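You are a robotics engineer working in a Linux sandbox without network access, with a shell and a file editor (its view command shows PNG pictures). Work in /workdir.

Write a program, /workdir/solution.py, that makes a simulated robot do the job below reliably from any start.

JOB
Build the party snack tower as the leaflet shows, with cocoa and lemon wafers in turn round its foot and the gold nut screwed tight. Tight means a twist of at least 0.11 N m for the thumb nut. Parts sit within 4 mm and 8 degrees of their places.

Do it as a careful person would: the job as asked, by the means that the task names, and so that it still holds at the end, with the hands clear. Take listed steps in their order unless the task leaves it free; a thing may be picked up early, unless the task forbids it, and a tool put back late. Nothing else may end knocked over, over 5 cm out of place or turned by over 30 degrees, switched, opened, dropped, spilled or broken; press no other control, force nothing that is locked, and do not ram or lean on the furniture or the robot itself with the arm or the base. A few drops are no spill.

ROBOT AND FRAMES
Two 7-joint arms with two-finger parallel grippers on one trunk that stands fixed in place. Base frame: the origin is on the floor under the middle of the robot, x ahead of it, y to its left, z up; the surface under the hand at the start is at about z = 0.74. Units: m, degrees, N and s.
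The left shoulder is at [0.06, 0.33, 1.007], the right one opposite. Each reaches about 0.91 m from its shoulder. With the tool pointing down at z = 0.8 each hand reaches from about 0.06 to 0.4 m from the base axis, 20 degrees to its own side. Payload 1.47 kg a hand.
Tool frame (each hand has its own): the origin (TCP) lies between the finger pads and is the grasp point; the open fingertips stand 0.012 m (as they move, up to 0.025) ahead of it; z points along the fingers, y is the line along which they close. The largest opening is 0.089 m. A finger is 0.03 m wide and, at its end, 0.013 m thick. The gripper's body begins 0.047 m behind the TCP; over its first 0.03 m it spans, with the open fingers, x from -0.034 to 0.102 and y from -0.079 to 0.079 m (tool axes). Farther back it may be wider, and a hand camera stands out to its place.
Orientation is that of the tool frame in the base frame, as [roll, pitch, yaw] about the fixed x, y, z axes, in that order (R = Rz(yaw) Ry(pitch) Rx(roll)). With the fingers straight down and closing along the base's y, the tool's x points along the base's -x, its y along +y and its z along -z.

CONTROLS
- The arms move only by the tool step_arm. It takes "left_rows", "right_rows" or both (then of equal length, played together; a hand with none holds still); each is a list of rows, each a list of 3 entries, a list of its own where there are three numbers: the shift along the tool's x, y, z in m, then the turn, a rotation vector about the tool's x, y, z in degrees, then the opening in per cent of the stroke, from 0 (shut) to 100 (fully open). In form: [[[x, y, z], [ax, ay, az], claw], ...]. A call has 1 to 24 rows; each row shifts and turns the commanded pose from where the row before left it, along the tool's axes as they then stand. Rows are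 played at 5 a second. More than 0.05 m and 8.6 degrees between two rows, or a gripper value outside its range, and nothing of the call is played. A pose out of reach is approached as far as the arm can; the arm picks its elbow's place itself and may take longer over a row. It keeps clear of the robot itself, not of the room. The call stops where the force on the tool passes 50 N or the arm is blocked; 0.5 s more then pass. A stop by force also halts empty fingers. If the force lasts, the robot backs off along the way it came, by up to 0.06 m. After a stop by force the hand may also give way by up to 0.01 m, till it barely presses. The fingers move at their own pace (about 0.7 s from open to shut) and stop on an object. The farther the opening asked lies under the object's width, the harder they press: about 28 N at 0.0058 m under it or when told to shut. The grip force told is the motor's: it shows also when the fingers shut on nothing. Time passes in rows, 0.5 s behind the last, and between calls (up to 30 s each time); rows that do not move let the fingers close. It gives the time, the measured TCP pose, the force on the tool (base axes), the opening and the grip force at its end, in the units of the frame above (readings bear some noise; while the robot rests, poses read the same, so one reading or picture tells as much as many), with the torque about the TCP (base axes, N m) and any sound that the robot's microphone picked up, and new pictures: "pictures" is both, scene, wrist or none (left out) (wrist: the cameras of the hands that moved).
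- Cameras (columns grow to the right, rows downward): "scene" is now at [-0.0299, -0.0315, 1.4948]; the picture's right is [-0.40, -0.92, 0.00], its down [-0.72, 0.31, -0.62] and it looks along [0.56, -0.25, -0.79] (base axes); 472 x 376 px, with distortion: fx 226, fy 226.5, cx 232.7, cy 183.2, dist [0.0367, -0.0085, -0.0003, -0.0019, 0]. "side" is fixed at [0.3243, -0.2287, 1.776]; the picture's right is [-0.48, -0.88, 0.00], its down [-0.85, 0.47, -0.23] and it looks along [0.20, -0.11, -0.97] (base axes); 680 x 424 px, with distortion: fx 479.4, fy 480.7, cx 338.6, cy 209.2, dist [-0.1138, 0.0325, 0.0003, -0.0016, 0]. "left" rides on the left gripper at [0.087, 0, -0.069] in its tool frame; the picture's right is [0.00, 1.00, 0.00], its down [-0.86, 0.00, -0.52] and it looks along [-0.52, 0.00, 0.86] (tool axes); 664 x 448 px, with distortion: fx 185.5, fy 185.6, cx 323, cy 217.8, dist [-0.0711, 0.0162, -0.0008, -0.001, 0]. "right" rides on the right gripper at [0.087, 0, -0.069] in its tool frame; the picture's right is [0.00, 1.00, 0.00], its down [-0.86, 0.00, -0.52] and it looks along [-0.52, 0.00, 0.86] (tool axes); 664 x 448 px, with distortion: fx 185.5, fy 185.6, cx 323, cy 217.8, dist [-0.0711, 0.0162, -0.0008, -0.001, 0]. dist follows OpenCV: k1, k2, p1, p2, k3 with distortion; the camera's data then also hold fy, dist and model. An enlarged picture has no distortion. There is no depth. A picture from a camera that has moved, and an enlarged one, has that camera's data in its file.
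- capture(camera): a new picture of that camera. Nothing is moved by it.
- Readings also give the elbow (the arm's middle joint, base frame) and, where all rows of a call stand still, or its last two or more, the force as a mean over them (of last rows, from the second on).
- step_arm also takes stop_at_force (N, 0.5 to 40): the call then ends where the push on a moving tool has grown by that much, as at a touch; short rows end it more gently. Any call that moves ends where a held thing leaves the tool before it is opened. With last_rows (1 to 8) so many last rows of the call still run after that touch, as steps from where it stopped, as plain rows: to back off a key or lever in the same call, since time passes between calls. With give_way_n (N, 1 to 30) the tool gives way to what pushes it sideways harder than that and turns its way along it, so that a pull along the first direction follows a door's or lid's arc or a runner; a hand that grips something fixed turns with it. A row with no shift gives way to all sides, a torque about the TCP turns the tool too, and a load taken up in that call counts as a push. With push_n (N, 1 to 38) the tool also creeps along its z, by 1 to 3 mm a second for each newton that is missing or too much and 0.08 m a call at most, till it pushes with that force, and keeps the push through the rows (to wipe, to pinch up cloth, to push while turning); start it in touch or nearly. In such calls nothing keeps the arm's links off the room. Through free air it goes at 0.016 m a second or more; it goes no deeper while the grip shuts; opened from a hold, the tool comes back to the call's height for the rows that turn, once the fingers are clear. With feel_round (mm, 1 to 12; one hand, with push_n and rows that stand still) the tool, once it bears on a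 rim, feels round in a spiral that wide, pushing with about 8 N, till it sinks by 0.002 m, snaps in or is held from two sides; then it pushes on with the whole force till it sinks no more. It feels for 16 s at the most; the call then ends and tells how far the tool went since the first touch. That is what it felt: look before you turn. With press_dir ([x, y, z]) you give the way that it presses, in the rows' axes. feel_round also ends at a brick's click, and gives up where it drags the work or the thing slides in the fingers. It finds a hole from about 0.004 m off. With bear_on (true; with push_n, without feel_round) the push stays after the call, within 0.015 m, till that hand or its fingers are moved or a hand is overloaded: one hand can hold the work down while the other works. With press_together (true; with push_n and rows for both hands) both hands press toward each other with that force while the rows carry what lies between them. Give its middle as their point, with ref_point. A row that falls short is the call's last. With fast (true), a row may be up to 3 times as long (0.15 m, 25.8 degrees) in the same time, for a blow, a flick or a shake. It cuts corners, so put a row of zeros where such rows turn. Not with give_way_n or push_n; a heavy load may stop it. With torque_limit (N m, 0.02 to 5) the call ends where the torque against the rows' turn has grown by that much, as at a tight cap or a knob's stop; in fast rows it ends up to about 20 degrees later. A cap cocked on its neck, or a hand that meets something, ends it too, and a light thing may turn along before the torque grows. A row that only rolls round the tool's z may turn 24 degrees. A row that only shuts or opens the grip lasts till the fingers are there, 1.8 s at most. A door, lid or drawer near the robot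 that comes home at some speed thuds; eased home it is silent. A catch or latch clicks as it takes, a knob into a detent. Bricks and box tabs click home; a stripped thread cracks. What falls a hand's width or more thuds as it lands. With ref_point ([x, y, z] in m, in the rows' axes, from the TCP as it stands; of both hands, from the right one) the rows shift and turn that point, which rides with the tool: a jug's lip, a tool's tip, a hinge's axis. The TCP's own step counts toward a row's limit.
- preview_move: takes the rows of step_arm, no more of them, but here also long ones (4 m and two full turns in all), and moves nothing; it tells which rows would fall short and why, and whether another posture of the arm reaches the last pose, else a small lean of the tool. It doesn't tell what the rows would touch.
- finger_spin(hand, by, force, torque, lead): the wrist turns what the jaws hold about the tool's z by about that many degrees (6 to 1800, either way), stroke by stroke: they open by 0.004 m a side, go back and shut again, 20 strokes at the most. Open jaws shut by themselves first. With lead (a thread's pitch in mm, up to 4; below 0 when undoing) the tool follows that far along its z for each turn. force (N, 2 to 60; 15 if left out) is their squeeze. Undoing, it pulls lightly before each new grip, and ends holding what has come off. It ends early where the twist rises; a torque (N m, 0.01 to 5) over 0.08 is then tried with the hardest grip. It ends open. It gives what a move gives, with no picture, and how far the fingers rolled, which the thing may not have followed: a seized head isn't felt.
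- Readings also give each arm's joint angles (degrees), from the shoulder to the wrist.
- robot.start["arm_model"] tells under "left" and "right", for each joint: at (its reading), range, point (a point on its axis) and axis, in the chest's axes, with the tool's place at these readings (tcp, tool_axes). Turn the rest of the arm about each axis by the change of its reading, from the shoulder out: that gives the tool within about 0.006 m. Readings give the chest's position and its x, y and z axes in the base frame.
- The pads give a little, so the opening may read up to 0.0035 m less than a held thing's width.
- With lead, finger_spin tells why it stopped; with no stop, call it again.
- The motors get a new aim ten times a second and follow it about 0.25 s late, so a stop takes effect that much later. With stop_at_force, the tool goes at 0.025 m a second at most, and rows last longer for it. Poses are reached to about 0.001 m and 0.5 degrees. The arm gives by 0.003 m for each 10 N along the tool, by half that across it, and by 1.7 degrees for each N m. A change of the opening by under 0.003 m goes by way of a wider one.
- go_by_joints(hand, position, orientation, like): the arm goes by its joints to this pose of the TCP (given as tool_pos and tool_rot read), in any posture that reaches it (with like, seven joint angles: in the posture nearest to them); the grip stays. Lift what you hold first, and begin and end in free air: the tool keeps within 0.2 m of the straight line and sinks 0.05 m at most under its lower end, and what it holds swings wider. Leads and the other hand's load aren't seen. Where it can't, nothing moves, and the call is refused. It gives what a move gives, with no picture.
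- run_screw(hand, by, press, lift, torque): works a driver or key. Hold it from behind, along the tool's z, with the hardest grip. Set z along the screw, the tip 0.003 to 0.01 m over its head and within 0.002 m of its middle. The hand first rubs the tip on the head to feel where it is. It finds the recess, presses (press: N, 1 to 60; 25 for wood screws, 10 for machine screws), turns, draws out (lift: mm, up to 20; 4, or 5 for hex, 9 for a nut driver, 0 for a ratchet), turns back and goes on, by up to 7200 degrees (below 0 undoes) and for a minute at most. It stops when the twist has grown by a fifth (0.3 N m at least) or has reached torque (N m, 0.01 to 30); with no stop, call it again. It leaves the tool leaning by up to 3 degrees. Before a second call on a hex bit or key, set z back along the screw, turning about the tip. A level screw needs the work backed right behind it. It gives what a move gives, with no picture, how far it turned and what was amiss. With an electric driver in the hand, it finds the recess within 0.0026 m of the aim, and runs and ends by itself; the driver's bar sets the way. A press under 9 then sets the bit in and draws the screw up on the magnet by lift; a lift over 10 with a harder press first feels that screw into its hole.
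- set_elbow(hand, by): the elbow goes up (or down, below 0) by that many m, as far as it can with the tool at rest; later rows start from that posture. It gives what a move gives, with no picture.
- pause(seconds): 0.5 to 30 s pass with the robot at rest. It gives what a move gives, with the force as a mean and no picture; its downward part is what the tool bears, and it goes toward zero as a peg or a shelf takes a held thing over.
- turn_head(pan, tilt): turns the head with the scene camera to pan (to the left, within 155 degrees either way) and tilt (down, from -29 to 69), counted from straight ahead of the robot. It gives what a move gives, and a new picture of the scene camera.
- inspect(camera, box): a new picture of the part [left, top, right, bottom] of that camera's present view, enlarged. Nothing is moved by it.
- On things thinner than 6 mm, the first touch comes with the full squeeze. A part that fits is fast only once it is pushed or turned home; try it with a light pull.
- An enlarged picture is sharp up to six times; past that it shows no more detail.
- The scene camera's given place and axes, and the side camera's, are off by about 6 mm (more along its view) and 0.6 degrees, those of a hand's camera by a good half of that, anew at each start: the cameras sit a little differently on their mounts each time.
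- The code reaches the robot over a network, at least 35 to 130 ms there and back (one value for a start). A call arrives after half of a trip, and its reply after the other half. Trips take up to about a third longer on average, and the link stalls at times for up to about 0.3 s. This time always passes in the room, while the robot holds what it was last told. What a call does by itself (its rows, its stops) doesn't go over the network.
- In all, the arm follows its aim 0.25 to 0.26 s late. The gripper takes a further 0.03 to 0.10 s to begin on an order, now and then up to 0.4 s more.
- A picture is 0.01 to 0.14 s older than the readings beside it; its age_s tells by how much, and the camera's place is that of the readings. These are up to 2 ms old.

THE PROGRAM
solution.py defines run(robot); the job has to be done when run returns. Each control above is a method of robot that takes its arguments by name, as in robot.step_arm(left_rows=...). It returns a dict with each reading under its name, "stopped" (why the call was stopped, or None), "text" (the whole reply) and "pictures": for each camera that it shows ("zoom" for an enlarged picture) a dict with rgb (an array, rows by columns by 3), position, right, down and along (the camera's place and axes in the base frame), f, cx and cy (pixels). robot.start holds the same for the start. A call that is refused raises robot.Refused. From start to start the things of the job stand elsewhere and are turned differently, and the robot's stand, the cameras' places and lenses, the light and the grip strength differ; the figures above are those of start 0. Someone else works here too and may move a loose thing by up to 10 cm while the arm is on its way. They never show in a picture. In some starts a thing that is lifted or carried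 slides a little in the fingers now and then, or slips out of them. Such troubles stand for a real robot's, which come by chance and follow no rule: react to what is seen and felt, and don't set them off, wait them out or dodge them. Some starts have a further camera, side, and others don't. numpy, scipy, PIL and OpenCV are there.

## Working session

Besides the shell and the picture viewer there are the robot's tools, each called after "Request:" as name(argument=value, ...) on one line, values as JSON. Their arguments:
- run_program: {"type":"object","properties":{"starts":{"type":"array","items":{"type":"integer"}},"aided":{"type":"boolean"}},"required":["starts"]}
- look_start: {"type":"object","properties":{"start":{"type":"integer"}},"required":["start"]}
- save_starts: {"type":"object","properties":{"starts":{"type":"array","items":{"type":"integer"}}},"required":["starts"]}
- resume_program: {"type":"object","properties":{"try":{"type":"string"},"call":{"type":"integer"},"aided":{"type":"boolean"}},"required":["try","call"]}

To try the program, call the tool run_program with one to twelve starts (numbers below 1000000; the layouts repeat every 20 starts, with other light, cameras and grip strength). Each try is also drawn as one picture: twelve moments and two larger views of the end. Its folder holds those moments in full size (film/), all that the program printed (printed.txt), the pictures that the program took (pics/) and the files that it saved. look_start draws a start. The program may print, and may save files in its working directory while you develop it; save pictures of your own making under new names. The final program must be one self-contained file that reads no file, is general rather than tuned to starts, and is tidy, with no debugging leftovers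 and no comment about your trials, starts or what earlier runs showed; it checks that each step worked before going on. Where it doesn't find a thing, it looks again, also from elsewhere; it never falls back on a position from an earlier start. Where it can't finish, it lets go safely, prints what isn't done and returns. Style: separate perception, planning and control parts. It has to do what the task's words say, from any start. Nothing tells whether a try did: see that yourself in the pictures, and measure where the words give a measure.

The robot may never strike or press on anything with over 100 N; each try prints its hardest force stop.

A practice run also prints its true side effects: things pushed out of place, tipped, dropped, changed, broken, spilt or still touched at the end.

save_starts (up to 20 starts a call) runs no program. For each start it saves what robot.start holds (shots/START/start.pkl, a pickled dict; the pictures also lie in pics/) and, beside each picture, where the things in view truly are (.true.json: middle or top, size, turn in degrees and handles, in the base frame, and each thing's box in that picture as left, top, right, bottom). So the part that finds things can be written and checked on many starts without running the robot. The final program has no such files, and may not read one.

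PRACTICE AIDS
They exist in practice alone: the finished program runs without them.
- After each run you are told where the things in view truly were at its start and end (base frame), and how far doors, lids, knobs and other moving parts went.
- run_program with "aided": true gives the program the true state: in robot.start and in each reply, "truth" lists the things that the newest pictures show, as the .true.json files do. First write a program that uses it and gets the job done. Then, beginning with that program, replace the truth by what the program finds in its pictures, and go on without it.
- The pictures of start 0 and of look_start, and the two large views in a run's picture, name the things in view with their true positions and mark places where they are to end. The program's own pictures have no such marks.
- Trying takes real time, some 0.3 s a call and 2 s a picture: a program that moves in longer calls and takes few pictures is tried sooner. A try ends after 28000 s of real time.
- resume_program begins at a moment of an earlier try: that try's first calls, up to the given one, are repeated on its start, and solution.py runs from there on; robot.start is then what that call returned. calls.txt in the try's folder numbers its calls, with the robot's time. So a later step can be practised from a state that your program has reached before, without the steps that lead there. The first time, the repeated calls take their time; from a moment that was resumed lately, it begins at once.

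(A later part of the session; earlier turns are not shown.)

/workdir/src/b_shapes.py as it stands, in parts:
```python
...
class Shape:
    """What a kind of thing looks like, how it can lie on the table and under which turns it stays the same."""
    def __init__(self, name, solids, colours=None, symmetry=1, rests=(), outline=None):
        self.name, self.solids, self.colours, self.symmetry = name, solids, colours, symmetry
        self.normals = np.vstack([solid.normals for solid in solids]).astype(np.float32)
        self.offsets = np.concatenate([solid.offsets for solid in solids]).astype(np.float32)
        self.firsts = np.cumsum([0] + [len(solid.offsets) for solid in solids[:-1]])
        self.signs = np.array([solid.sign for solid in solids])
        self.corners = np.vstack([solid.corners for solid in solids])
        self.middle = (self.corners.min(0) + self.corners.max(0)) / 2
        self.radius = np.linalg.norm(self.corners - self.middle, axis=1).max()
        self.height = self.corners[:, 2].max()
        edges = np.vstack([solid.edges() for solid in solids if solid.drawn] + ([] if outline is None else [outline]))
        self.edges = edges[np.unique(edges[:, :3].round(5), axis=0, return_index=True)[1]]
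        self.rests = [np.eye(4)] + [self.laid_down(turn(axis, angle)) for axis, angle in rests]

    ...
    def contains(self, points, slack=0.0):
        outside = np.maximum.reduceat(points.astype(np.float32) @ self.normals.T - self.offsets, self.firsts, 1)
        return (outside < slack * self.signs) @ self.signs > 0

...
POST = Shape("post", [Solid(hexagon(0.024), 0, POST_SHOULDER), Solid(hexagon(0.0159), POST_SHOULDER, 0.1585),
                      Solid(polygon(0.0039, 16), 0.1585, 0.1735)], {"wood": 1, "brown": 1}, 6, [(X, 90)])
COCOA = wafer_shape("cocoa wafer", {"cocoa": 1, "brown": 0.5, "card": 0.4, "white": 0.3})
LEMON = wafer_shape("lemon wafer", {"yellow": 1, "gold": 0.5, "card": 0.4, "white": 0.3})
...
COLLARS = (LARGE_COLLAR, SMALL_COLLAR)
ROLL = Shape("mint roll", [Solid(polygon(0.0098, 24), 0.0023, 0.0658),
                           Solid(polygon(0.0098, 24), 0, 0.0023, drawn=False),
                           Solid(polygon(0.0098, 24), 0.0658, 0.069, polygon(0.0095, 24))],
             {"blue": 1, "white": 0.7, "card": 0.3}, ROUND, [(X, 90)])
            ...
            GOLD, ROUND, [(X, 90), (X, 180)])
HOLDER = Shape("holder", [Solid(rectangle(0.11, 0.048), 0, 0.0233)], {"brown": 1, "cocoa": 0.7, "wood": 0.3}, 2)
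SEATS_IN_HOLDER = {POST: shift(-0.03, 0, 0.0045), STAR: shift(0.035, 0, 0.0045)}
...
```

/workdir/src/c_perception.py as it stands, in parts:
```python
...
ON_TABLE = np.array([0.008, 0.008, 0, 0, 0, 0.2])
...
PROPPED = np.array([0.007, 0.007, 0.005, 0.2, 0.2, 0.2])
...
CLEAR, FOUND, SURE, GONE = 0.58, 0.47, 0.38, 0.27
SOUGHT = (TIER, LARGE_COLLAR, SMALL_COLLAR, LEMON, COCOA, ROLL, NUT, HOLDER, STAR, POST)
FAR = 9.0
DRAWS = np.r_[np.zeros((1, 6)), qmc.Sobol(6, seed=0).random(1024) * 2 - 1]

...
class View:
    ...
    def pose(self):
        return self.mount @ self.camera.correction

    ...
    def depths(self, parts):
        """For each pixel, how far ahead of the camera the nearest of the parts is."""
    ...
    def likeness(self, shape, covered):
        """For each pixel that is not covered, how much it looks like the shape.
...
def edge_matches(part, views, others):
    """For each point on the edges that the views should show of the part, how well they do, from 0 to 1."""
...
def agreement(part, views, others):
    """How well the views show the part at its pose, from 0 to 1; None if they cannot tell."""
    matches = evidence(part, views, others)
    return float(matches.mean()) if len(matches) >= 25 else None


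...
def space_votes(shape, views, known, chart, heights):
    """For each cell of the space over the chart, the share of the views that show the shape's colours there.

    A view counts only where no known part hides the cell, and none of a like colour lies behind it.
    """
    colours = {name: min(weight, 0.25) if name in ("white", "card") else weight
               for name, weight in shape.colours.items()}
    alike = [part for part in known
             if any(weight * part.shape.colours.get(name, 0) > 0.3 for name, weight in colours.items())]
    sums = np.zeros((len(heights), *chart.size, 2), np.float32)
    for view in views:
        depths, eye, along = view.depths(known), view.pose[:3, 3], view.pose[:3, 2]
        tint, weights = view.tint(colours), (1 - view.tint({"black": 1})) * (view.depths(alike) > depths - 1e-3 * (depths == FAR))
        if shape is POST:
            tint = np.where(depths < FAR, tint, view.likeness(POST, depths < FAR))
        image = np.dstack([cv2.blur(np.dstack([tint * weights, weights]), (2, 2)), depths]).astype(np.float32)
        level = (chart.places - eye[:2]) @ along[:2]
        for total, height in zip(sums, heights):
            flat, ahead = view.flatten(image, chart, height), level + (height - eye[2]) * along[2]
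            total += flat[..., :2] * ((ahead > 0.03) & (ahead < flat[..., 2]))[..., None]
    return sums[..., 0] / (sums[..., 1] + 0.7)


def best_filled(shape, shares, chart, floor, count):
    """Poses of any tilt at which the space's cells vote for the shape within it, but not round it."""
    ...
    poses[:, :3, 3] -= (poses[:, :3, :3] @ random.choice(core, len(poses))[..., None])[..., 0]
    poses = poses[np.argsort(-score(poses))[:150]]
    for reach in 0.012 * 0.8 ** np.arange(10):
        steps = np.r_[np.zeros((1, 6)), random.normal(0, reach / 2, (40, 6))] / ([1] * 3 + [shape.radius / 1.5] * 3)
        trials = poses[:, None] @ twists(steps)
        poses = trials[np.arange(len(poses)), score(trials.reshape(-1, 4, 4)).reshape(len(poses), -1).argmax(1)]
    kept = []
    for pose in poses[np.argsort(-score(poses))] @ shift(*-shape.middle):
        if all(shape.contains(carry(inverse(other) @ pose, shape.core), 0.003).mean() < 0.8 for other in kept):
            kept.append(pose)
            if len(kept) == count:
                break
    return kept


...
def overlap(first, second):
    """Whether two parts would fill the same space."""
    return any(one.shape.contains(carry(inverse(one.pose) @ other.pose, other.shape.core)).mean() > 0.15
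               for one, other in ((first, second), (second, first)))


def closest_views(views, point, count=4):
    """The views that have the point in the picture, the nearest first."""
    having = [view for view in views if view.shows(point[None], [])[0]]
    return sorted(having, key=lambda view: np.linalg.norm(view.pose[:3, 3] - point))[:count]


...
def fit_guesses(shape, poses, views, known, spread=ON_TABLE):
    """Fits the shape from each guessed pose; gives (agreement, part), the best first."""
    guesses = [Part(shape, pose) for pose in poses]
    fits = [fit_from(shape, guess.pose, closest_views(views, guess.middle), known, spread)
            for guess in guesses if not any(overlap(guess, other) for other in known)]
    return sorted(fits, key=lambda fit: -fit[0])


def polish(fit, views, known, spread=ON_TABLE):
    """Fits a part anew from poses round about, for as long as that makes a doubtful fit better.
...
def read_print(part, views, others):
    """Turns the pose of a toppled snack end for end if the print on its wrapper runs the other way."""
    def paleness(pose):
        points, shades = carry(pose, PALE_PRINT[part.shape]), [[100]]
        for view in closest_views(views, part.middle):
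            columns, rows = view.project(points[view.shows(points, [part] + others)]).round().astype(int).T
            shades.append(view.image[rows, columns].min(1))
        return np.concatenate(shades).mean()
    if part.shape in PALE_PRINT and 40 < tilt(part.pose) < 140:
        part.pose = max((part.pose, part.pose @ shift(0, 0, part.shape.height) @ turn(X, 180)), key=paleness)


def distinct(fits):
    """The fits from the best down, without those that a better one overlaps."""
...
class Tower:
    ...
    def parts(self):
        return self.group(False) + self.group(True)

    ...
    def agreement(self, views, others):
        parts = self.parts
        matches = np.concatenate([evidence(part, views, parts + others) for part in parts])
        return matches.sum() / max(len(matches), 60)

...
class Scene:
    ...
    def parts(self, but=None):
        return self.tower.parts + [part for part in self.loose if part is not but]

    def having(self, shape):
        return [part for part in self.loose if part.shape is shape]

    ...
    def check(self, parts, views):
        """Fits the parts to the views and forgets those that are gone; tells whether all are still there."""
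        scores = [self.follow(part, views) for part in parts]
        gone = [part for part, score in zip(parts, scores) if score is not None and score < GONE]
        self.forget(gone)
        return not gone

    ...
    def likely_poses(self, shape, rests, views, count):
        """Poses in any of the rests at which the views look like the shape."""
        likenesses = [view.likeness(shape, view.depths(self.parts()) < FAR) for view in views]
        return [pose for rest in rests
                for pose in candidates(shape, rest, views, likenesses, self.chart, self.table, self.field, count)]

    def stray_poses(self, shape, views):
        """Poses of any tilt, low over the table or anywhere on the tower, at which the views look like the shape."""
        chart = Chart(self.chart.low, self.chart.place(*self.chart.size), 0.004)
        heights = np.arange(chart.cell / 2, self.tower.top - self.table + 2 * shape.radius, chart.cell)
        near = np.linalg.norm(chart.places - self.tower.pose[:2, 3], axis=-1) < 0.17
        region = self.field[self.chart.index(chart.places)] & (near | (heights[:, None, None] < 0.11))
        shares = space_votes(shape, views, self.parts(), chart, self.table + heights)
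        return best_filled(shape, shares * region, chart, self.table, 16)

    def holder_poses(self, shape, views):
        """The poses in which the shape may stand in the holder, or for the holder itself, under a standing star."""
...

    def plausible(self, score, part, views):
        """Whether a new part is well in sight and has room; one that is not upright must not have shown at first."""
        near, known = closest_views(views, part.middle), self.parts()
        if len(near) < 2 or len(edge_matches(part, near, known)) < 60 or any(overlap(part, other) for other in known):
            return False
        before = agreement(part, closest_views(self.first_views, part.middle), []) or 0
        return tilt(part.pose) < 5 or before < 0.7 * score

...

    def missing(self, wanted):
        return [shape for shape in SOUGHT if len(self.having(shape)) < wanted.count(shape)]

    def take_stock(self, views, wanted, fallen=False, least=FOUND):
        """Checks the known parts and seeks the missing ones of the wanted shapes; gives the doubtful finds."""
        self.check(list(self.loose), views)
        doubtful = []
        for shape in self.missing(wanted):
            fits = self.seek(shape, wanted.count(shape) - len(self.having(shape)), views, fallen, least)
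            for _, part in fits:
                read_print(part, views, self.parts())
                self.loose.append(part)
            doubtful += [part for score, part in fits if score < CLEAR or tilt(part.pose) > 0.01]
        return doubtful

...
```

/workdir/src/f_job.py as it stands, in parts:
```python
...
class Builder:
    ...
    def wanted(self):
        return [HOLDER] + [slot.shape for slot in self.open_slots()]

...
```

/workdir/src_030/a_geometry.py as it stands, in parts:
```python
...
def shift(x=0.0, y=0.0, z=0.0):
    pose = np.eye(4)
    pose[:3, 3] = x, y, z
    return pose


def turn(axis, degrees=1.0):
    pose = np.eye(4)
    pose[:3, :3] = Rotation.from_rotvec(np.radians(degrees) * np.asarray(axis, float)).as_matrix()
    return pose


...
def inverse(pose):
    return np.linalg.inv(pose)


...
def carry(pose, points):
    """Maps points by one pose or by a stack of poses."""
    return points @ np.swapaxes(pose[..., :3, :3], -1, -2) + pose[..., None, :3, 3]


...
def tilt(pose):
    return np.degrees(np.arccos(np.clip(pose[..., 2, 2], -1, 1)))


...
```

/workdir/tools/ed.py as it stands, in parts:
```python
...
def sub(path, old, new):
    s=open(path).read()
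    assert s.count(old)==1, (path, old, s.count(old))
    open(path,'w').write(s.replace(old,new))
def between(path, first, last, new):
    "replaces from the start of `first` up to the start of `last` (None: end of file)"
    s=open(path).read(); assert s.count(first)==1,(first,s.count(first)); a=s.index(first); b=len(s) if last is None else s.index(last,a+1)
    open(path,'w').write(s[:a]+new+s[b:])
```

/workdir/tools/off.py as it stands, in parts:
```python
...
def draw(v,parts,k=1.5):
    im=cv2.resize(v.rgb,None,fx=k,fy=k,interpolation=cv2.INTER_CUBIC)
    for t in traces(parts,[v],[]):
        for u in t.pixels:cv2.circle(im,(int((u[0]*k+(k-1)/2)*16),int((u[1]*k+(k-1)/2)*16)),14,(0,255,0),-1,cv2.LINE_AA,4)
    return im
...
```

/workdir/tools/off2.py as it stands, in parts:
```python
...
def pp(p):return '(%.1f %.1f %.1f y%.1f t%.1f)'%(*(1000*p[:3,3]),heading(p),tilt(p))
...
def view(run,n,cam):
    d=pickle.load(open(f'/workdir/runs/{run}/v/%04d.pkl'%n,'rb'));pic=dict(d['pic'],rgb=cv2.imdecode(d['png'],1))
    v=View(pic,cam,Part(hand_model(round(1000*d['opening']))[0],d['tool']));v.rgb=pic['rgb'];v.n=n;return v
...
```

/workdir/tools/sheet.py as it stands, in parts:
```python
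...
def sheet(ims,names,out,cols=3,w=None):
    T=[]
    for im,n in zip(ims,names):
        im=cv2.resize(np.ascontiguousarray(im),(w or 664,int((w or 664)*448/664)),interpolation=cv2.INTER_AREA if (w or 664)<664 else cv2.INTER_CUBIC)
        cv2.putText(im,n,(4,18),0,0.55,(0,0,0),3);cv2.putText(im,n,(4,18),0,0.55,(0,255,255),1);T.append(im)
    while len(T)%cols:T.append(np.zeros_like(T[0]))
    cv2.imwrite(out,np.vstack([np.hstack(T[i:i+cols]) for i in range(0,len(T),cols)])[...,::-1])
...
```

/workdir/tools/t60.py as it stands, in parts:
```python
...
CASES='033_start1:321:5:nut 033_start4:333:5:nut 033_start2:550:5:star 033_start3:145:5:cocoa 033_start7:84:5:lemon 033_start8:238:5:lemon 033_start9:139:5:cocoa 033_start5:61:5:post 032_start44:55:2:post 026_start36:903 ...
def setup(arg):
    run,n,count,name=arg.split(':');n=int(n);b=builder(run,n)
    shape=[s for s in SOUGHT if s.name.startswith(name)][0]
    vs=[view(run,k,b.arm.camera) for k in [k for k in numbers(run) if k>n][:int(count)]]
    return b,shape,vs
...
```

```bash
cd /workdir; cat src/e_control.py; cat src/z_debug.py; cat tools/t60.py tools/off2.py
```

```text
# ======================================================================================================
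# Control
# ======================================================================================================

class Arm:
    """One arm with its gripper and its camera."""
    STROKE = 0.0888

    def __init__(self, robot, side):
        self.robot, self.side, self.readings = robot, side, dict(robot.start)
        self.kinematics, self.camera = Kinematics(robot.start, side), Camera()
        self.lens = robot.start["pictures"][side]
        self.mount = inverse(self.pose) @ camera_pose(self.lens)
        self.aim, self.width, self.load = self.pose, self.STROKE, None

    def call(self, control, **arguments):
        try:
            reply = getattr(self.robot, control)(**arguments)
        except self.robot.Refused as refusal:
            self.aim = self.pose
            raise Mishap(f"{control} was refused: {refusal}") from refusal
        self.readings.update(reply)
        return reply

    def reading(self, name):
        return self.readings[f"{self.side}_{name}"]

    @property
    def pose(self):
        return pose_of(self.reading("tool_pos"),
                       Rotation.from_euler("xyz", self.reading("tool_rot"), degrees=True).as_matrix())

    def holds(self, width):
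        return max(0.0012, width - 0.006) < self.reading("opening") < width + 0.006

    def check_load(self):
        if self.load is not None and self.reading("opening") < max(0.0012, self.load.grip.width / 2):
            name, self.load = self.load.shape.name, None
            raise Mishap(f"the {name} has slipped out of the fingers")

    def play(self, path, **options):
        """Plays one row for each pose of the path; tells whether the arm went all the way."""
        for first in range(0, len(path), 24):
            rows = []
            for pose in path[first:first + 24]:
                rows.append([(inverse(self.aim) @ pose)[:3, 3].tolist(), rotation_between(self.aim, pose).tolist(),
                             float(np.clip(100 * self.width / self.STROKE, 0, 100))])
                self.aim = pose
            stopped = self.call("step_arm", **{f"{self.side}_rows": rows}, pictures="none", **options)["stopped"]
            if stopped or "push_n" in options or distance(self.aim, self.pose) > 0.006:
                self.aim = self.pose
            self.check_load()
            if stopped:
                return False
        return True

    def glide(self, goal, stride=0.012, **options):
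        """Goes along a straight line; tells whether the arm got there."""
        count = int(max(distance(self.aim, goal) / stride, np.linalg.norm(rotation_between(self.aim, goal)) / 4)) + 1
        return self.play([blend(self.aim, goal, (k + 1) / count) for k in range(count)], **options)

    def feel_to(self, goal, force=6, stride=0.005):
        """Goes slowly along a straight line and stops at a touch; tells whether the arm got there."""
        return self.glide(goal, stride, stop_at_force=force)

    def rest(self):
        """Lets the arm come to rest, and counts the next move from where it then is."""
        self.call("pause", seconds=0.5)
        self.aim = self.pose
        self.check_load()

    def settle(self, goal):
        """Takes out what is left of the tool's error at a goal close by."""
        for _ in range(2):
            self.rest()
            if np.linalg.norm((self.aim - goal)[:2, 3]) < 0.0008:
                break
            self.glide(goal, 0.002)

    def swing(self, goal, splits=2):
        """Goes by the joints; a way that is refused as a whole is gone in halves."""
        joints = self.kinematics.solve(goal[None])[0]
        angles = Rotation.from_matrix(goal[:3, :3]).as_euler("xyz", degrees=True)
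        try:
            stopped = self.call("go_by_joints", hand=self.side, position=goal[:3, 3].tolist(),
                                orientation=angles.tolist(), like=np.degrees(joints[0]).tolist())["stopped"]
        except Mishap:
            if not splits:
                raise
            middle = self.kinematics.forward((self.kinematics.solve(self.pose[None])[0] + joints) / 2)[0][0]
            self.swing(middle, splits - 1)
            self.swing(goal, splits - 1)
            return
        self.aim = self.pose if stopped else goal
        self.check_load()
        if stopped:
            raise Mishap(f"the arm stopped on its way: {stopped}")

    def spin(self, degrees, opening):
        """Spins what the fingers hold down a thread, and leaves them open; tells whether the twist rose."""
        stopped = self.call("finger_spin", hand=self.side, by=degrees, lead=THREAD_PITCH, torque=0.07)["stopped"]
        self.aim, self.width = self.pose, opening
        return bool(stopped)

    def unwind(self, goal):
        """Rolls the hand back towards the middle of the wrist's range, on the axis of a goal close by."""
        roll = (self.reading("joint angles")[6] + 30) * np.sign(self.kinematics.axes[6] @ self.kinematics.tool[:3, 2])
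        start = goal @ turn(Z, heading(inverse(goal) @ self.aim))
        self.play([start @ turn(Z, -angle) for angle in np.linspace(0, roll, 2 + int(abs(roll) / 8))])

    def twist(self):
        """The torque with which the fingers turn what they hold clockwise, seen from above."""
        self.call("pause", seconds=0.5)
        return self.reading("ft_torque")[2]

    def set_fingers(self, width):
        if width != self.width:
            self.width = width
            self.play([self.aim])

    def let_go(self):
        grip, self.load = self.load.grip, None
        self.set_fingers(grip.loose)
        if grip.retreat:
            self.feel_to(self.aim @ shift(0, 0, -grip.retreat))

    def look(self, points):
        """A view, enlarged as far as it still holds the points."""
        self.rest()
        size = np.array(self.lens["rgb"].shape[1::-1])
        local = carry(inverse(self.pose @ self.mount), points)
        pixels = self.lens["f"] * local[:, :2] / np.maximum(local[:, 2:], 0.02) + [self.lens["cx"], self.lens["cy"]]
        low, high = pixels.min(0).clip(0, size), pixels.max(0).clip(0, size)
        half = size * np.clip(((high - low + 20) / size).max(), 0.42, 0.7) / 2
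        middle = ((low + high) / 2).clip(half, size - half)
        box = [int(value) for value in np.r_[middle - half, middle + half]]
        picture = self.call("inspect", camera=self.side, box=box)["pictures"]["zoom"]
        return View(picture, self.camera, Part(hand_model(round(1000 * self.reading("opening")))[0], self.pose))


# ---------------- development only ----------------
import pickle, time, os, traceback, json
class D:
    n = 0; log = None; views = []; b = None; t = 0
CFG = json.load(open('/workdir/dev/cfg.json'))
SH = {s.name: s for s in SOUGHT + (BASE,)}
def say(*a): print(*a, file=D.log, flush=True)
def pp(p): return '(%.1f %.1f %.1f y%.1f t%.1f)' % (*(1000 * p[:3, 3]), heading(p), tilt(p))
def mm(v): return '[' + ' '.join('%.1f' % (1000 * x) for x in v) + ']'
def dg(v): return '[' + ' '.join('%.1f' % x for x in v) + ']'
def wrap(owner, name):
    def deco(f):
        old = getattr(owner, name) if owner else globals()[name]
        new = lambda *a, **k: f(old, *a, **k)
        setattr(owner, name, new) if owner else globals().__setitem__(name, new)
    return deco
@wrap(Arm, 'call')
def _(old, self, control, **k):
    try: r = old(self, control, **k)
    except Mishap as m: say('REFUSED', str(m)[:150], np.round(k.get('like', 0)), self.reading('joint angles')); raise
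    D.n += 1; D.t = r.get('time', D.t)
    extra = ' | '.join(l[:110] for l in r['text'].split('\n') if not l.startswith(('left_', 'right_', 'chest', 'head', 'time', 'right joints', 'left joints')) and 'as was asked' not in l)
    if control != 'inspect':
        say('  #%d t%.0f %s%s z%.4f e%s r%s F%s Tz%.2f w%.4f %s%s' % (D.n, D.t, control[:5], len(k.get('right_rows', [])) or '', self.pose[2, 3], mm((self.pose - (self.aim if control != 'go_by_joints' else shift(*k['position'])))[:3, 3]), dg(rotation_between(self.aim, self.pose)) if control != 'go_by_joints' else '', self.reading('wrist_force'), self.reading('ft_torque')[2], self.reading('opening'), 'J7 %.0f ' % self.reading('joint angles')[6] * (control == 'finger_spin') + 'STOP ' * bool(r['stopped']), extra))
    else: D.pic = r['pictures']['zoom']
    return r
@wrap(Arm, 'look')
def _(old, self, points):
    v = old(self, points); v.rgb = D.pic['rgb']; v.n = D.n
    ok, buf = cv2.imencode('.png', v.rgb)
    pickle.dump(dict(n=D.n, png=buf, pic={k: x for k, x in D.pic.items() if k != 'rgb'}, tool=self.pose, opening=self.reading('opening'), state=state(D.b, False)), open('v/%04d.pkl' % D.n, 'wb'))
    say('  look #%d f%.0f' % (D.n, v.focal)); return v
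def overlay(views, parts, tag):
    for v in views if CFG.get('overlay') else []:
        im = cv2.resize(v.rgb, None, fx=1.5, fy=1.5, interpolation=cv2.INTER_CUBIC); keep, v.load = v.load, []
        for t in traces(parts + keep, [v], []):
            for u in t.pixels: cv2.circle(im, (int((u[0] * 1.5 + .25) * 16), int((u[1] * 1.5 + .25) * 16)), 13, (0, 255, 0), -1, cv2.LINE_AA, 4)
        v.load = keep
        cv2.imwrite('o/%04d_%s.jpg' % (v.n, tag), im[..., ::-1], [1, 88])
def sc(x): return '--' if x is None else '%d' % (100 * x)
@wrap(None, 'fit_guesses')
def _(old, shape, *a, **k):
    f = old(shape, *a, **k); say('   fits', shape.name, ' '.join(sc(x) for x, _ in f[:9]), pp(f[0][1].pose) if f else ''); return f
@wrap(None, 'calibrate')
def _(old, cam, base, views, others):
    old(cam, base, views, others); say('CAL', len(views), mm(cam.correction[:3, 3]), np.round(rotation_between(np.eye(4), cam.correction), 2), pp(base.pose))
@wrap(None, 'follow_load')
def _(old, load, view, others):
    before = load.pose; s = old(load, view, others); m = np.zeros((1, 3))
    say('   load', sc(s), 'moved', mm((carry(load.pose, m) - carry(before, m))[0]), dg(rotation_between(inverse(before), inverse(load.pose)))); return s
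@wrap(Tower, 'follow')
def _(old, self, views, others):
    before = self.pose.copy(); s = old(self, views, others)
    say('   tower', sc(s), pp(self.pose), 'moved', mm((self.pose - before)[:3, 3]), 'lean', dg(rotation_between(np.eye(4), self.lean))); return s
@wrap(Scene, 'follow_tower')
def _(old, self, views):
    r = old(self, views); overlay(views[-1:], self.tower.parts, 'tower'); return r
@wrap(Scene, 'follow')
def _(old, self, part, views):
    before = part.middle; s = old(self, part, views); D.line.append('%s:%s(%.1f)' % (part.shape.name[:3], sc(s), 1000 * np.linalg.norm(part.middle - before))); return s
@wrap(Scene, 'check')
def _(old, self, parts, views):
    D.line = []; r = old(self, parts, views); say('   check', ' '.join(D.line))
    if len(views) == 1: overlay(views, self.parts(), 'check')
    return r
@wrap(Scene, 'take_stock')
def _(old, self, views, wanted, **k):
    t = time.process_time(); r = old(self, views, wanted, **k); say('STOCK missing', [s.name for s in SOUGHT if len(self.having(s)) < wanted.count(s)], '%.0fs' % (time.process_time() - t)); overlay(views, self.parts(), 'stock'); return r
@wrap(Scene, 'seek')
def _(old, self, shape, count, views, fallen, least):
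    r = old(self, shape, count, views, fallen, least)
    if fallen: say('FOUND', shape.name, *[pp(p.pose) + sc(x) for x, p in r], len(views))
    return r
@wrap(Scene, 'examine')
def _(old, self, slot, views):
    p, ok = old(self, slot, views)
    if p is not None:
        e = inverse(self.tower.place_of(slot)) @ p.pose; m = slot.shape.middle
        say('EXAM', slot.shape.name, ok, mm(carry(e, m[None])[0] - m), 'tilt %.1f' % tilt(e))
    else: say('EXAM', slot.shape.name, 'not seen')
    return p, ok
@wrap(Builder, 'pick')
def _(old, self, part, tool, load):
    say('PICK', part.shape.name, pp(part.pose), 'tool', pp(tool), 'w', load.grip.width, load.grip.final); return old(self, part, tool, load)
@wrap(Planner, 'lay_by')
def _(old, self, load, slots):
    t = time.process_time(); r = old(self, load, slots); say('LAY', pp(r), '%.0fs' % (time.process_time() - t)); return r
@wrap(Planner, 'raking')
def _(old, self, part):
    tool, way = old(self, part); say('RAKE', part.shape.name, pp(tool), mm(way)); return tool, way
@wrap(Builder, 'line_up')
def _(old, self, slots):
    slot, seat = old(self, slots); say('SEAT', pp(seat), 'tool', pp(seat @ inverse(self.arm.load.pose))); return slot, seat
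for _name in ('insert', 'lower_round_wafers'):
    @wrap(Builder, _name)
    def _(old, self, slot, seat):
        n = D.n; r = old(self, slot, seat); say('INSERT', slot.shape.name, r, 'calls', D.n - n, mm((inverse(seat) @ self.arm.pose @ self.arm.load.pose)[:3, 3])); return r
def state(b, full=True):
    s, a = b.scene, b.arm; slots = sum(b.steps, []); L = a.load
    d = dict(n=D.n, table=s.table, pose=s.tower.pose.copy(), lean=s.tower.lean, filled=[slots.index(x) for x in s.tower.filled], loose=[(p.shape.name, p.pose) for p in s.loose], corr=a.camera.correction, wood=a.camera.wood, width=a.width, aim=a.aim, unsure=b.unsure, tight=b.tight,
             load=L and (L.shape.name, L.pose, L.origin, GRIPS[L.shape].index(L.grip), L.tries))
    if full: d.update(bare=np.packbits(s.bare), backdrop=s.backdrop.astype(np.float16), readings={k: v for k, v in a.readings.items() if k not in ('pictures',)})
    return d
def restore(b, d):
    s, a = b.scene, b.arm; slots = sum(b.steps, [])
    s.table, s.tower.pose, s.tower.lean, s.tower.filled = d['table'], d['pose'], d['lean'], [slots[i] for i in d['filled']]
    s.loose = [Part(SH[n], p) for n, p in d['loose']]; a.camera.correction, a.camera.wood, a.width, a.aim, b.unsure, b.tight = d['corr'], d['wood'], d['width'], d['aim'], d['unsure'], d['tight']
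    a.load = None
    if d['load']:
        n, pose, origin, g, tries = d['load']; a.load = Load(Part(SH[n], origin), np.eye(4), GRIPS[SH[n]][g]); a.load.pose, a.load.tries = pose, tries
    if 'bare' in d:
        s.bare = np.unpackbits(d['bare'])[:s.bare.size].reshape(s.bare.shape) > 0; s.backdrop = d['backdrop'].astype(np.float32); a.readings = d['readings']
@wrap(Builder, 'advance')
def _(old, self, step):
    pickle.dump(state(self), open('s/%04d.pkl' % D.n, 'wb')); say('STATE', D.n, 't%.0f' % D.t)
    try: old(self, step)
    except Mishap as m: say('MISHAP #%d' % D.n, m); raise
@wrap(Builder, 'travel')
def _(old, self, goal):
    arm = self.arm; todo = CFG.get('drop', {})
    if arm.load is not None and todo.get(arm.load.shape.name, 0) > 0 and CFG.get('tower'):
        c = self.scene.tower.pose[:3, 3]; at = lambda p: np.linalg.norm((carry(p @ arm.load.pose, arm.load.shape.middle[None])[0] - c)[:2])
        done = sum(s.shape is arm.load.shape for s in self.scene.tower.filled); rng = np.random.default_rng(int(1e6 * abs(c[0])) + D.n)
        if at(goal) < 0.06 and at(arm.aim) < 0.15 and rng.uniform() < 1 / {ROLL: 6 - done, COCOA: 3 - done, LEMON: 3 - done}.get(arm.load.shape, 1):
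            todo[arm.load.shape.name] -= 1; share = rng.uniform(0.3, 2); top = raised(goal, max(0, (arm.aim - goal)[2, 3]))
            say('DROPTEST', arm.load.shape.name, '%.2f' % share)
            old(self, blend(arm.aim, top, share) if share < 1 else blend(top, goal, share - 1))
            L, arm.load = arm.load, None
            arm.set_fingers(L.grip.wide + 0.01); arm.set_fingers(0); arm.load = L
            if arm.reading('opening') > 0.0012: arm.set_fingers(L.grip.wide); self.rise(0.1); arm.set_fingers(0)
            arm.check_load()
    elif arm.load is not None and todo.get(arm.load.shape.name, 0) > 0:
        todo[arm.load.shape.name] -= 1; rng = np.random.default_rng(int(1e6 * abs(self.scene.tower.pose[0, 3])) + D.n + CFG.get('seed', 0))
        share = max(0, rng.uniform(-0.3, 1.0)) if 'share' not in CFG else CFG['share']; h = rng.uniform(0.05, 0.1) if not share else rng.uniform(0.115, 0.14)
        say('DROPTEST', arm.load.shape.name, '%.2f %.2f' % (h, share))
        self.rise(h)
        if share: old(self, arm.kinematics.first_reached([shift(*k * share * (goal - arm.aim)[:2, 3], k * share * max(0, (goal - arm.aim)[2, 3])) @ arm.aim for k in (1, .5, 0)]))
        L, arm.load = arm.load, None
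        arm.set_fingers(L.grip.wide + 0.01); arm.set_fingers(0); arm.load = L; arm.check_load()
    return old(self, goal)
def run(robot):
    D.log = open('log.txt', 'w')
    for d in 'vos': os.makedirs(d, exist_ok=True)
    resumed = robot.start['time'] > 1
    if resumed: robot.start = pickle.load(open('/workdir/runs/%s/start.pkl' % CFG['run'], 'rb'))
    pickle.dump(dict(robot.start), open('start.pkl', 'wb'))
    D.b = b = Builder(robot)
    if CFG.get('quick'): b.vain_searches = 2; SPARE_LOOKOUTS[:] = [(0.1, 0.1)]
    if 'pool' in CFG:
        rng = np.random.default_rng(int(np.sum(robot.start['pictures']['right']['rgb'][::7, ::7].astype(int))))
        CFG['drop'] = {str(n): 1 for n in rng.choice(CFG['pool'], CFG['count'], replace=False)}; say('DROPS', CFG['drop']); print('DROPS', list(CFG['drop']))
    try:
        try:
            if resumed:
                restore(b, pickle.load(open('/workdir/runs/%s/s/%04d.pkl' % (CFG['run'], CFG['call']), 'rb'))); D.n = CFG['call']
                for f in sorted(os.listdir('/workdir/runs/%s/v' % CFG['run']))[:12]:
                    d = pickle.load(open('/workdir/runs/%s/v/%s' % (CFG['run'], f), 'rb'))
                    b.scene.first_views.append(View(dict(d['pic'], rgb=cv2.imdecode(d['png'], 1)), b.arm.camera, Part(hand_model(round(1000 * d['opening']))[0], d['tool'])))
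            else: b.survey()
            pickle.dump(state(b), open('s/%04d.pkl' % D.n, 'wb'))
            if CFG.get('exp'): exec(open('/workdir/dev/' + CFG['exp']).read(), dict(globals(), b=b)); return say('END')
            if 'steps' in CFG:
                for step in b.steps[:CFG['steps']]: b.build(step)
            else: b.finish()
        except Mishap as m: print('Giving up', m); say('GIVEUP', m)
        b.withdraw()
        b.report() if CFG.get('steps', 99) > 8 else 0
    except Exception:
        say(traceback.format_exc()); print(traceback.format_exc()[-400:])
    say('END t%.0f' % D.t)
from off2 import *
import off2
# t60.py [RUN:STATE:COUNT:SHAPE ...]: stray search on the views after a state
CASES='033_start1:321:5:nut 033_start4:333:5:nut 033_start2:550:5:star 033_start3:145:5:cocoa 033_start7:84:5:lemon 033_start8:238:5:lemon 033_start9:139:5:cocoa 033_start5:61:5:post 032_start44:55:2:post 026_start36:903:2:star 028_start43:250:5:large 028_start44:237:2:large 029_start48:665:2:star 024_start24:57:4:post 024_start22:101:4:post 029_start52:349:4:nut'.split()
def setup(arg):
    run,n,count,name=arg.split(':');n=int(n);b=builder(run,n)
    shape=[s for s in SOUGHT if s.name.startswith(name)][0]
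    vs=[view(run,k,b.arm.camera) for k in [k for k in numbers(run) if k>n][:int(count)]]
    return b,shape,vs
if __name__=='__main__':
  ims=[];names=[]
  for arg in [CASES[int(a)] if a.isdigit() else a for a in sys.argv[1:]] or CASES:
    b,shape,vs=setup(arg); s=b.scene; t=time.process_time()
    poses=s.stray_poses(shape,vs); t1=time.process_time()
    fits=[(fit_from(shape,p,closest_views(vs,Part(shape,p).middle),s.parts(),PROPPED),i) for i,p in enumerate(poses)]
    fits.sort(key=lambda f:-f[0][0]); t2=time.process_time()
    print(arg,len(poses),' '.join('%d@%d'%(100*f[0],i) for f,i in fits[:6]),pp(fits[0][0][1].pose) if fits else '','%.0f+%.0fs'%(t1-t,t2-t1),flush=True)
    if fits:
        p=fits[0][0][1]; near=closest_views(vs,p.middle) or vs
        for v in (near*2)[:2]: ims.append(draw(v,[p],k=2,crop=(p.middle,(p.shape.radius+0.015)*v.focal/np.linalg.norm(v.pose[:3,3]-p.middle)*1.4)));names.append(arg[4:])
  if ims: sheet(ims,names,os.environ.get('OUT','/workdir/view/a.png'),6,310)
import sys,pickle,time,glob,os;sys.path.insert(0,'/workdir/tools')
from build import source
from truth import things
from sheet import sheet
exec(source(upto='f'))
SH = {s.name: s for s in SOUGHT + (BASE,)}
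def pp(p):return '(%.1f %.1f %.1f y%.1f t%.1f)'%(*(1000*p[:3,3]),heading(p),tilt(p))
def mm(v): return '[' + ' '.join('%.1f' % (1000 * x) for x in v) + ']'
def dg(v): return '[' + ' '.join('%.1f' % x for x in v) + ']'
class FakeRobot:
    class Refused(Exception):pass
    def __init__(s,run): s.start=pickle.load(open(f'/workdir/runs/{run}/start.pkl','rb'))
def restore(b, d):
    s, a = b.scene, b.arm; slots = sum(b.steps, [])
    s.table, s.tower.pose, s.tower.lean, s.tower.filled = d['table'], d['pose'].copy(), d['lean'], [slots[i] for i in d['filled']]
    s.loose = [Part(SH[n], p) for n, p in d['loose']]; a.camera.correction, a.camera.wood, a.width, a.aim, b.unsure, b.tight = d['corr'], d['wood'], d['width'], d['aim'], d['unsure'], d['tight']
    a.load = None
    if d['load']:
        n, pose, origin, g, tries = d['load']; a.load = Load(Part(SH[n], origin), np.eye(4), GRIPS[SH[n]][g]); a.load.pose, a.load.tries = pose, tries
    if 'bare' in d:
        s.bare = np.unpackbits(d['bare'])[:s.bare.size].reshape(s.bare.shape) > 0; s.backdrop = d['backdrop'].astype(np.float32); a.readings = d['readings']
def builder(run,n=None,kind='s'):
    b=Builder(FakeRobot(run))
    f=f'/workdir/runs/{run}/{kind}/%04d.pkl'%n if n is not None else sorted(glob.glob(f'/workdir/runs/{run}/s/*.pkl'))[0]
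    d=pickle.load(open(f,'rb'));restore(b,d['state'] if kind=='v' else d);b.scene.first_views=[view(run,k,b.arm.camera) for k in numbers(run)[:12]];return b
def view(run,n,cam):
    d=pickle.load(open(f'/workdir/runs/{run}/v/%04d.pkl'%n,'rb'));pic=dict(d['pic'],rgb=cv2.imdecode(d['png'],1))
    v=View(pic,cam,Part(hand_model(round(1000*d['opening']))[0],d['tool']));v.rgb=pic['rgb'];v.n=n;return v
def numbers(run): return [int(os.path.basename(f)[:4]) for f in sorted(glob.glob(f'/workdir/runs/{run}/v/*.pkl'))]
def draw(v,parts,k=1.5,crop=None):
    im=cv2.resize(v.rgb,None,fx=k,fy=k,interpolation=cv2.INTER_CUBIC);keep,v.load=v.load,[]
    for t in traces(parts+keep,[v],[]):
        for u in t.pixels:cv2.circle(im,(int((u[0]*k+(k-1)/2)*16),int((u[1]*k+(k-1)/2)*16)),14,(0,255,0),-1,cv2.LINE_AA,4)
    v.load=keep
    if crop is not None:
        c=(v.project(crop[0][None])[0]*k).astype(int);r=int(crop[1]*k);h=int(r*448/664)
        im=cv2.copyMakeBorder(im,r,r,r,r,0)[max(0,c[1]+r-h):c[1]+r+h,max(0,c[0]):c[0]+2*r]
    return im
```

```bash
cd /workdir; cat tools/ed.py; cat tools/t54.py; cat tools/t33.py; cat tools/lg.sh; for r in runs/033_start*; do echo "== $r"; grep -E "DROPTEST|MISHAP|FOUND|GIVEUP|END" $r/log.txt | cut -c1-130 | uniq | head -14; done
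```

```text
A,B,C,P,K,J,ZD=['/workdir/src/'+n+'.py' for n in 'a_geometry b_shapes c_perception d_planning e_control f_job z_debug'.split()]
def sub(path, old, new):
    s=open(path).read()
    assert s.count(old)==1, (path, old, s.count(old))
    open(path,'w').write(s.replace(old,new))
def between(path, first, last, new):
    "replaces from the start of `first` up to the start of `last` (None: end of file)"
    s=open(path).read(); assert s.count(first)==1,(first,s.count(first)); a=s.index(first); b=len(s) if last is None else s.index(last,a+1)
    open(path,'w').write(s[:a]+new+s[b:])
exec(open('/workdir/tools/off2.py').read())
for run in sys.argv[1:]:
    b=builder(run); line=[]
    for f in sorted(glob.glob(f'/workdir/runs/{run}/s/*.pkl')):
        d=pickle.load(open(f,'rb'))
        if d['load'] or d['unsure']: continue
        restore(b,d)
        step=next((s for s in b.steps if b.open_slots(s)),None)
        if step is None: continue
        slots=b.open_slots(step); parts=[p for p in b.scene.loose if any(p.shape is s.shape for s in slots)]
        if not parts: continue
        c=b.planner.direct(parts,slots)
        line.append('%s:%s'%(parts[0].shape.name[:3], 'NONE' if c is None else '%d'%(180-tilt(c[1]))))
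    print(run,' '.join(line),flush=True)
from off2 import *
import off2
# t33.py RUN:STATE:COUNT[:SHAPE] : re-run take_stock on the views after a state
ims=[];names=[]
print({s.name:len(s.tumbles) for s in SOUGHT})
_fg=off2.fit_guesses
def fg(shape,poses,*a,**k):
    t=time.process_time();f=_fg(shape,poses,*a,**k);print('   ',shape.name,len(poses),[int(100*x) for x,_ in f[:6]],pp(f[0][1].pose) if f else '','%.0fs'%(time.process_time()-t));return f
off2.fit_guesses=fg
for arg in sys.argv[1:]:
    run,n,count=arg.split(':')[:3];n=int(n);b=builder(run,n)
    vs=[view(run,k,b.arm.camera) for k in [k for k in numbers(run) if k>n][:int(count)]]
    if len(arg.split(':'))>3: b.scene.loose=[p for p in b.scene.loose if p.shape.name!=arg.split(':')[3]]
    before=list(b.scene.loose);t=time.process_time();ok=b.scene.take_stock(vs,b.wanted(),True,SURE)
    print(arg,ok,'%.0fs'%(time.process_time()-t))
    for p in b.scene.loose:
        if p not in before:
            near=closest_views(vs,p.middle);print('  NEW',p.shape.name,pp(p.pose),mm(p.middle),agreement(p,near,b.scene.parts()))
            ims.append(draw(near[0],[p],k=2,crop=(p.middle,110)));names.append(arg[4:])
if ims: sheet(ims,names,'/workdir/view/a.png',3,440)
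#!/bin/bash
# summary of a run's log
for r in "$@"; do echo "== $r"; grep -E '^(CAL|STOCK|PICK|INSERT|EXAM|MISHAP|FOUND|LAY|RAKE|DROPTEST|GIVEUP|END|Trace|NUT|[A-Za-z]*Error)|   load' /workdir/runs/$r/log.txt | sed -E 's/ wafer//; s/^   //' | cut -c1-130; done
== runs/033_start1
DROPTEST cocoa wafer 1.36
MISHAP #219 the cocoa wafer has slipped out of the fingers
MISHAP #299 the nut was not between the fingers
FOUND nut (532.0 -185.6 739.3 y-0.1 t0.0)68 2
DROPTEST nut 0.59
MISHAP #321 the nut has slipped out of the fingers
FOUND nut 2
FOUND nut 4
FOUND nut 8
MISHAP #358 no nut is to be found
GIVEUP the step with the nut does not come off
END t717
== runs/033_start10
DROPTEST nut 0.71
MISHAP #298 the nut has slipped out of the fingers
FOUND mint roll (425.2 -288.5 748.7 y-16.3 t90.0)78 2
FOUND nut (432.9 -268.2 773.9 y0.6 t180.0)69 2
FOUND mint roll (424.9 -288.0 748.7 y-15.9 t90.0)75 8
FOUND nut (432.7 -267.8 773.9 y-0.8 t180.0)64 8
MISHAP #332 there is no way to take the nut
MISHAP #338 there is no way to take the nut
MISHAP #353 there is no way to take the nut
MISHAP #359 there is no way to take the nut
MISHAP #374 there is no way to take the nut
MISHAP #380 there is no way to take the nut
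MISHAP #395 there is no way to take the nut
MISHAP #401 there is no way to take the nut
== runs/033_start12
DROPTEST post 1.40
MISHAP #61 the post has slipped out of the fingers
FOUND post (545.6 48.0 855.0 y142.3 t133.2)44 2
FOUND post 4
FOUND post 8
MISHAP #104 no post is to be found
GIVEUP the step with the post does not come off
END t307
== runs/033_start2
DROPTEST cocoa wafer 1.76
MISHAP #166 the cocoa wafer has slipped out of the fingers
DROPTEST large collar 1.43
MISHAP #251 the large collar has slipped out of the fingers
DROPTEST star 1.17
MISHAP #550 the star has slipped out of the fingers
FOUND star 2
FOUND star 4
FOUND star 8
MISHAP #587 no star is to be found
GIVEUP the step with the star does not come off
END t1331
== runs/033_start3
DROPTEST post 1.01
MISHAP #61 the post has slipped out of the fingers
DROPTEST cocoa wafer 1.15
MISHAP #145 the cocoa wafer has slipped out of the fingers
FOUND cocoa wafer (418.9 -286.8 743.0 y54.1 t15.0)41 2
FOUND cocoa wafer 5
FOUND cocoa wafer 4
FOUND cocoa wafer 8
MISHAP #257 there is no room to set the lemon wafer in
FOUND cocoa wafer 2
FOUND cocoa wafer (873.4 -452.8 747.4 y91.0 t38.4)44 4
FOUND cocoa wafer 4
FOUND cocoa wafer 8
MISHAP #318 no cocoa wafer is to be found
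== runs/033_start4
DROPTEST large collar 1.67
MISHAP #256 the large collar has slipped out of the fingers
MISHAP #310 the nut has slipped out of the fingers
MISHAP #311 the arm stopped on its way: stopped (right hand): the held thing left the tool; the commanded pose is now the measured
FOUND nut (547.1 -129.9 738.9 y-0.4 t0.0)71 2
DROPTEST nut 0.55
MISHAP #333 the nut has slipped out of the fingers
FOUND nut 2
FOUND nut 4
FOUND nut 8
MISHAP #370 no nut is to be found
GIVEUP the step with the nut does not come off
END t724
== runs/033_start5
DROPTEST post 1.39
MISHAP #61 the post has slipped out of the fingers
FOUND post (473.7 52.6 850.1 y-163.9 t133.4)63 2
FOUND post 5
FOUND post (395.8 -145.1 761.2 y-26.9 t7.4)46 4
FOUND post 7
FOUND post (395.8 -143.3 761.0 y30.2 t6.7)47 8
FOUND post 11
MISHAP #128 no post is to be found
GIVEUP the step with the post does not come off
END t399
== runs/033_start7
DROPTEST lemon wafer 1.02
MISHAP #84 the lemon wafer has slipped out of the fingers
FOUND lemon wafer 2
FOUND lemon wafer (322.3 209.0 741.4 y-90.1 t11.9)42 4
FOUND lemon wafer 4
FOUND lemon wafer (327.3 182.1 764.8 y91.5 t13.8)45 8
FOUND lemon wafer 8
MISHAP #262 no lemon wafer is to be found
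FOUND lemon wafer 2
FOUND lemon wafer 4
FOUND lemon wafer (325.7 192.1 757.0 y91.0 t12.5)44 8
FOUND lemon wafer 8
MISHAP #305 no lemon wafer is to be found
GIVEUP the step with the cocoa wafer does not come off
== runs/033_start8
MISHAP #216 the lemon wafer has slipped out of the fingers
FOUND lemon wafer (537.4 -498.5 739.3 y27.5 t0.0)85 2
DROPTEST lemon wafer 0.61
MISHAP #238 the lemon wafer has slipped out of the fingers
FOUND lemon wafer (495.9 -153.0 743.0 y-84.3 t49.4)61 2
FOUND lemon wafer (499.2 -154.1 749.3 y-81.5 t64.2)75 5
MISHAP #263 there is no way to take the lemon wafer
MISHAP #278 there is no way to take the lemon wafer
MISHAP #284 there is no way to take the lemon wafer
MISHAP #299 there is no way to take the lemon wafer
MISHAP #305 there is no way to take the lemon wafer
MISHAP #320 there is no way to take the lemon wafer
MISHAP #326 there is no way to take the lemon wafer
MISHAP #332 there is no way to take the lemon wafer
== runs/033_start9
DROPTEST cocoa wafer 1.22
MISHAP #139 the cocoa wafer has slipped out of the fingers
FOUND cocoa wafer (642.2 -149.1 753.3 y-0.2 t36.1)54 2
FOUND cocoa wafer 5
FOUND cocoa wafer (310.2 162.6 758.9 y0.1 t9.2)41 4
FOUND cocoa wafer 4
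FOUND cocoa wafer (310.2 162.6 758.8 y0.1 t9.2)41 8
FOUND cocoa wafer 8
MISHAP #264 the cocoa wafer does not go in
FOUND cocoa wafer 2
FOUND cocoa wafer (319.9 -186.7 744.0 y-121.8 t11.8)51 4
FOUND cocoa wafer 7
FOUND cocoa wafer (310.1 161.3 759.8 y0.0 t8.7)39 8
FOUND cocoa wafer 8
```

```bash
cd /workdir; cat > /tmp/e.py <<'EOF'
from ed import *
sub(B, '''        self.height = self.corners[:, 2].max()
''', '''        self.height = self.corners[:, 2].max()
        self.flip = shift(0, 0, self.height) @ turn(X, 180)
''')
sub(B, '''HOLDER = Shape("holder"''', '''REVERSIBLE = (COCOA, LEMON, ROLL, *COLLARS)
HOLDER = Shape("holder"''')
sub(C, '''part.pose @ shift(0, 0, part.shape.height) @ turn(X, 180)), key=paleness)''', '''part.pose @ part.shape.flip), key=paleness)''')
sub(C, '''        tint, weights = view.tint(colours), (1 - view.tint({"black": 1})) * (view.depths(alike) > depths - 1e-3 * (depths == FAR))
        if shape is POST:
            tint = np.where(depths < FAR, tint, view.likeness(POST, depths < FAR))
''', '''        tint, covered = view.tint(colours), depths < FAR
        weights = (1 - view.tint({"black": 1})) * (~covered | (view.depths(alike) > depths))
        if shape is POST:
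            tint = np.where(covered, tint, view.likeness(POST, covered))
''')
sub(C, '''        if all(shape.contains(carry(inverse(other) @ pose, shape.core), 0.003).mean() < 0.8 for other in kept):
            kept.append(pose)
            if len(kept) == count:
                break
    return kept
''', '''        rivals = [other for other in kept if shape.contains(carry(inverse(other) @ pose, core + shape.middle), 0.003).mean() > 0.8]
        if len(rivals) < 8 and all(abs(other[:3, 2] @ pose[:3, 2]) < 0.94 for other in rivals):
            kept.append(pose)
            if len(kept) == count:
                break
    return kept
''')
sub(C, '''        return best_filled(shape, shares * region, chart, self.table, 16)
''', '''        poses = [pose @ flip for pose in best_filled(shape, shares * region, chart, self.table, 20)
                 for flip in (np.eye(4), shape.flip)]
        return [pose for pose in poses if shape not in REVERSIBLE or tilt(pose) <= 90]
''')
between(C, '    def plausible(self', '    def missing(self', '''    def guesses(self, shape, count, views, fallen):
        """Yields lists of poses for a shape, the likelier first, each with a fit's spread and the belief in it."""
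        seats = self.holder_poses(shape, views)
        standing = 0 if seats and shape is not HOLDER else 1
        yield seats + self.likely_poses(shape, shape.rests[:standing], views, count), ON_TABLE, 1.0
        if fallen and shape is not HOLDER:
            yield self.likely_poses(shape, shape.rests[standing:], views, count), ON_TABLE, 1.0
            yield self.stray_poses(shape, views), PROPPED, 0.92
            if shape is POST:
                yield self.likely_poses(shape, shape.tumbles, views, count), PROPPED, 0.92

    def plausible(self, score, part, views):
        """Whether a new part is well in sight and has room; one that does not stand must not have shown at first."""
        near, known = closest_views(views, part.middle), self.parts()
        if len(near) < 2 or len(edge_matches(part, near, known)) < 60 or any(overlap(part, other) for other in known):
            return False
        before = agreement(part, closest_views(self.first_views, part.middle), []) or 0
        return tilt(part.pose) < LEVEL or before < 0.7 * score

    def seek(self, shape, count, views, fallen, least):
        """Fits of new parts of the shape: standing, or if they may have fallen, also lying or at any tilt."""
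        known, fits = self.parts(), []
        for poses, spread, belief in self.guesses(shape, count + 4, views, fallen):
            guesses = [fit for fit in fit_guesses(shape, poses, views, known, spread) if self.plausible(*fit, views)]
            for guess in distinct(guesses)[:count + 2]:
                score, part = polish(guess, views, known, spread)
                if belief * score > least and self.plausible(score, part, views):
                    fits = distinct(fits + [(belief * score, part)])[:count]
                if sum(score > CLEAR for score, _ in fits) == count:
                    return fits
        return fits

''')
sub(C, 'tilt(part.pose) > 0.01]', 'tilt(part.pose) > LEVEL]')
sub(C, 'FAR = 9.0\n', 'FAR, LEVEL = 9.0, 0.01\n')
EOF
cd tools; PYTHONPATH=. python3 /tmp/e.py
cat > t61.py <<'EOF'
from t60 import *
# t61.py cases: full seek on the views after a state
ims=[];names=[]
for arg in [CASES[int(a)] if a.isdigit() else a for a in sys.argv[1:]] or CASES:
    b,shape,vs=setup(arg); s=b.scene; t=time.process_time()
    s.check(list(s.loose),vs)
    fits=s.seek(shape,max(1,b.wanted().count(shape)-len(s.having(shape))),vs,True,SURE)
    print(arg,' '.join('%d %s'%(100*x,pp(p.pose)) for x,p in fits),'%.0fs'%(time.process_time()-t),flush=True)
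    for x,p in fits:
        near=closest_views(vs,p.middle) or vs
        for v in (near*2)[:2]: ims.append(draw(v,[p],k=2,crop=(p.middle,(p.shape.radius+0.015)*v.focal/np.linalg.norm(v.pose[:3,3]-p.middle)*1.4)));names.append(arg[4:])
if ims: sheet(ims,names,os.environ.get('OUT','/workdir/view/a.png'),6,310)
EOF
export OMP_NUM_THREADS=1; (python3 t61.py 0 1 2 3 4 5 6 7 > /tmp/a.txt 2>&1 &) ; OUT=/workdir/view/b.png python3 t61.py 8 9 10 11 12 13 14 15; sleep 5; cat /tmp/a.txt
```

```text
032_start44:55:2:post 78 (572.8 -421.5 776.2 y-59.3 t101.3) 113s
026_start36:903:2:star 68 (540.3 -462.9 770.2 y-162.4 t109.2) 25s
028_start43:250:5:large 69 (373.6 -312.8 793.9 y149.2 t44.2) 13s
028_start44:237:2:large 76 (503.8 -71.0 765.5 y53.0 t21.1) 6s
029_start48:665:2:star 64 (510.1 -377.8 812.4 y88.4 t169.6) 26s
024_start24:57:4:post 60 (479.0 -362.4 772.7 y-120.8 t99.8) 40s
024_start22:101:4:post 67 (578.7 -306.3 749.3 y-122.3 t85.2) 33s
029_start52:349:4:nut 69 (547.9 -364.6 753.9 y26.1 t92.0) 14s
033_start1:321:5:nut 61 (370.3 -171.5 904.7 y-9.3 t0.3) 13s
033_start4:333:5:nut 64 (396.9 -157.9 904.1 y-175.7 t0.9) 11s
033_start2:550:5:star 60 (445.5 -144.6 928.9 y162.3 t0.4) 30s
033_start3:145:5:cocoa 43 (414.7 -229.4 769.7 y-123.1 t32.3) 27s
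033_start7:84:5:lemon 62 (405.4 -216.6 775.5 y-141.3 t0.4) 25s
033_start8:238:5:lemon 70 (499.1 -154.1 749.4 y98.3 t64.1) 27s
033_start9:139:5:cocoa 54 (327.0 -173.3 780.5 y148.8 t23.4) 24s
033_start5:61:5:post 62 (473.7 52.7 850.1 y-163.9 t133.4) 116s
```

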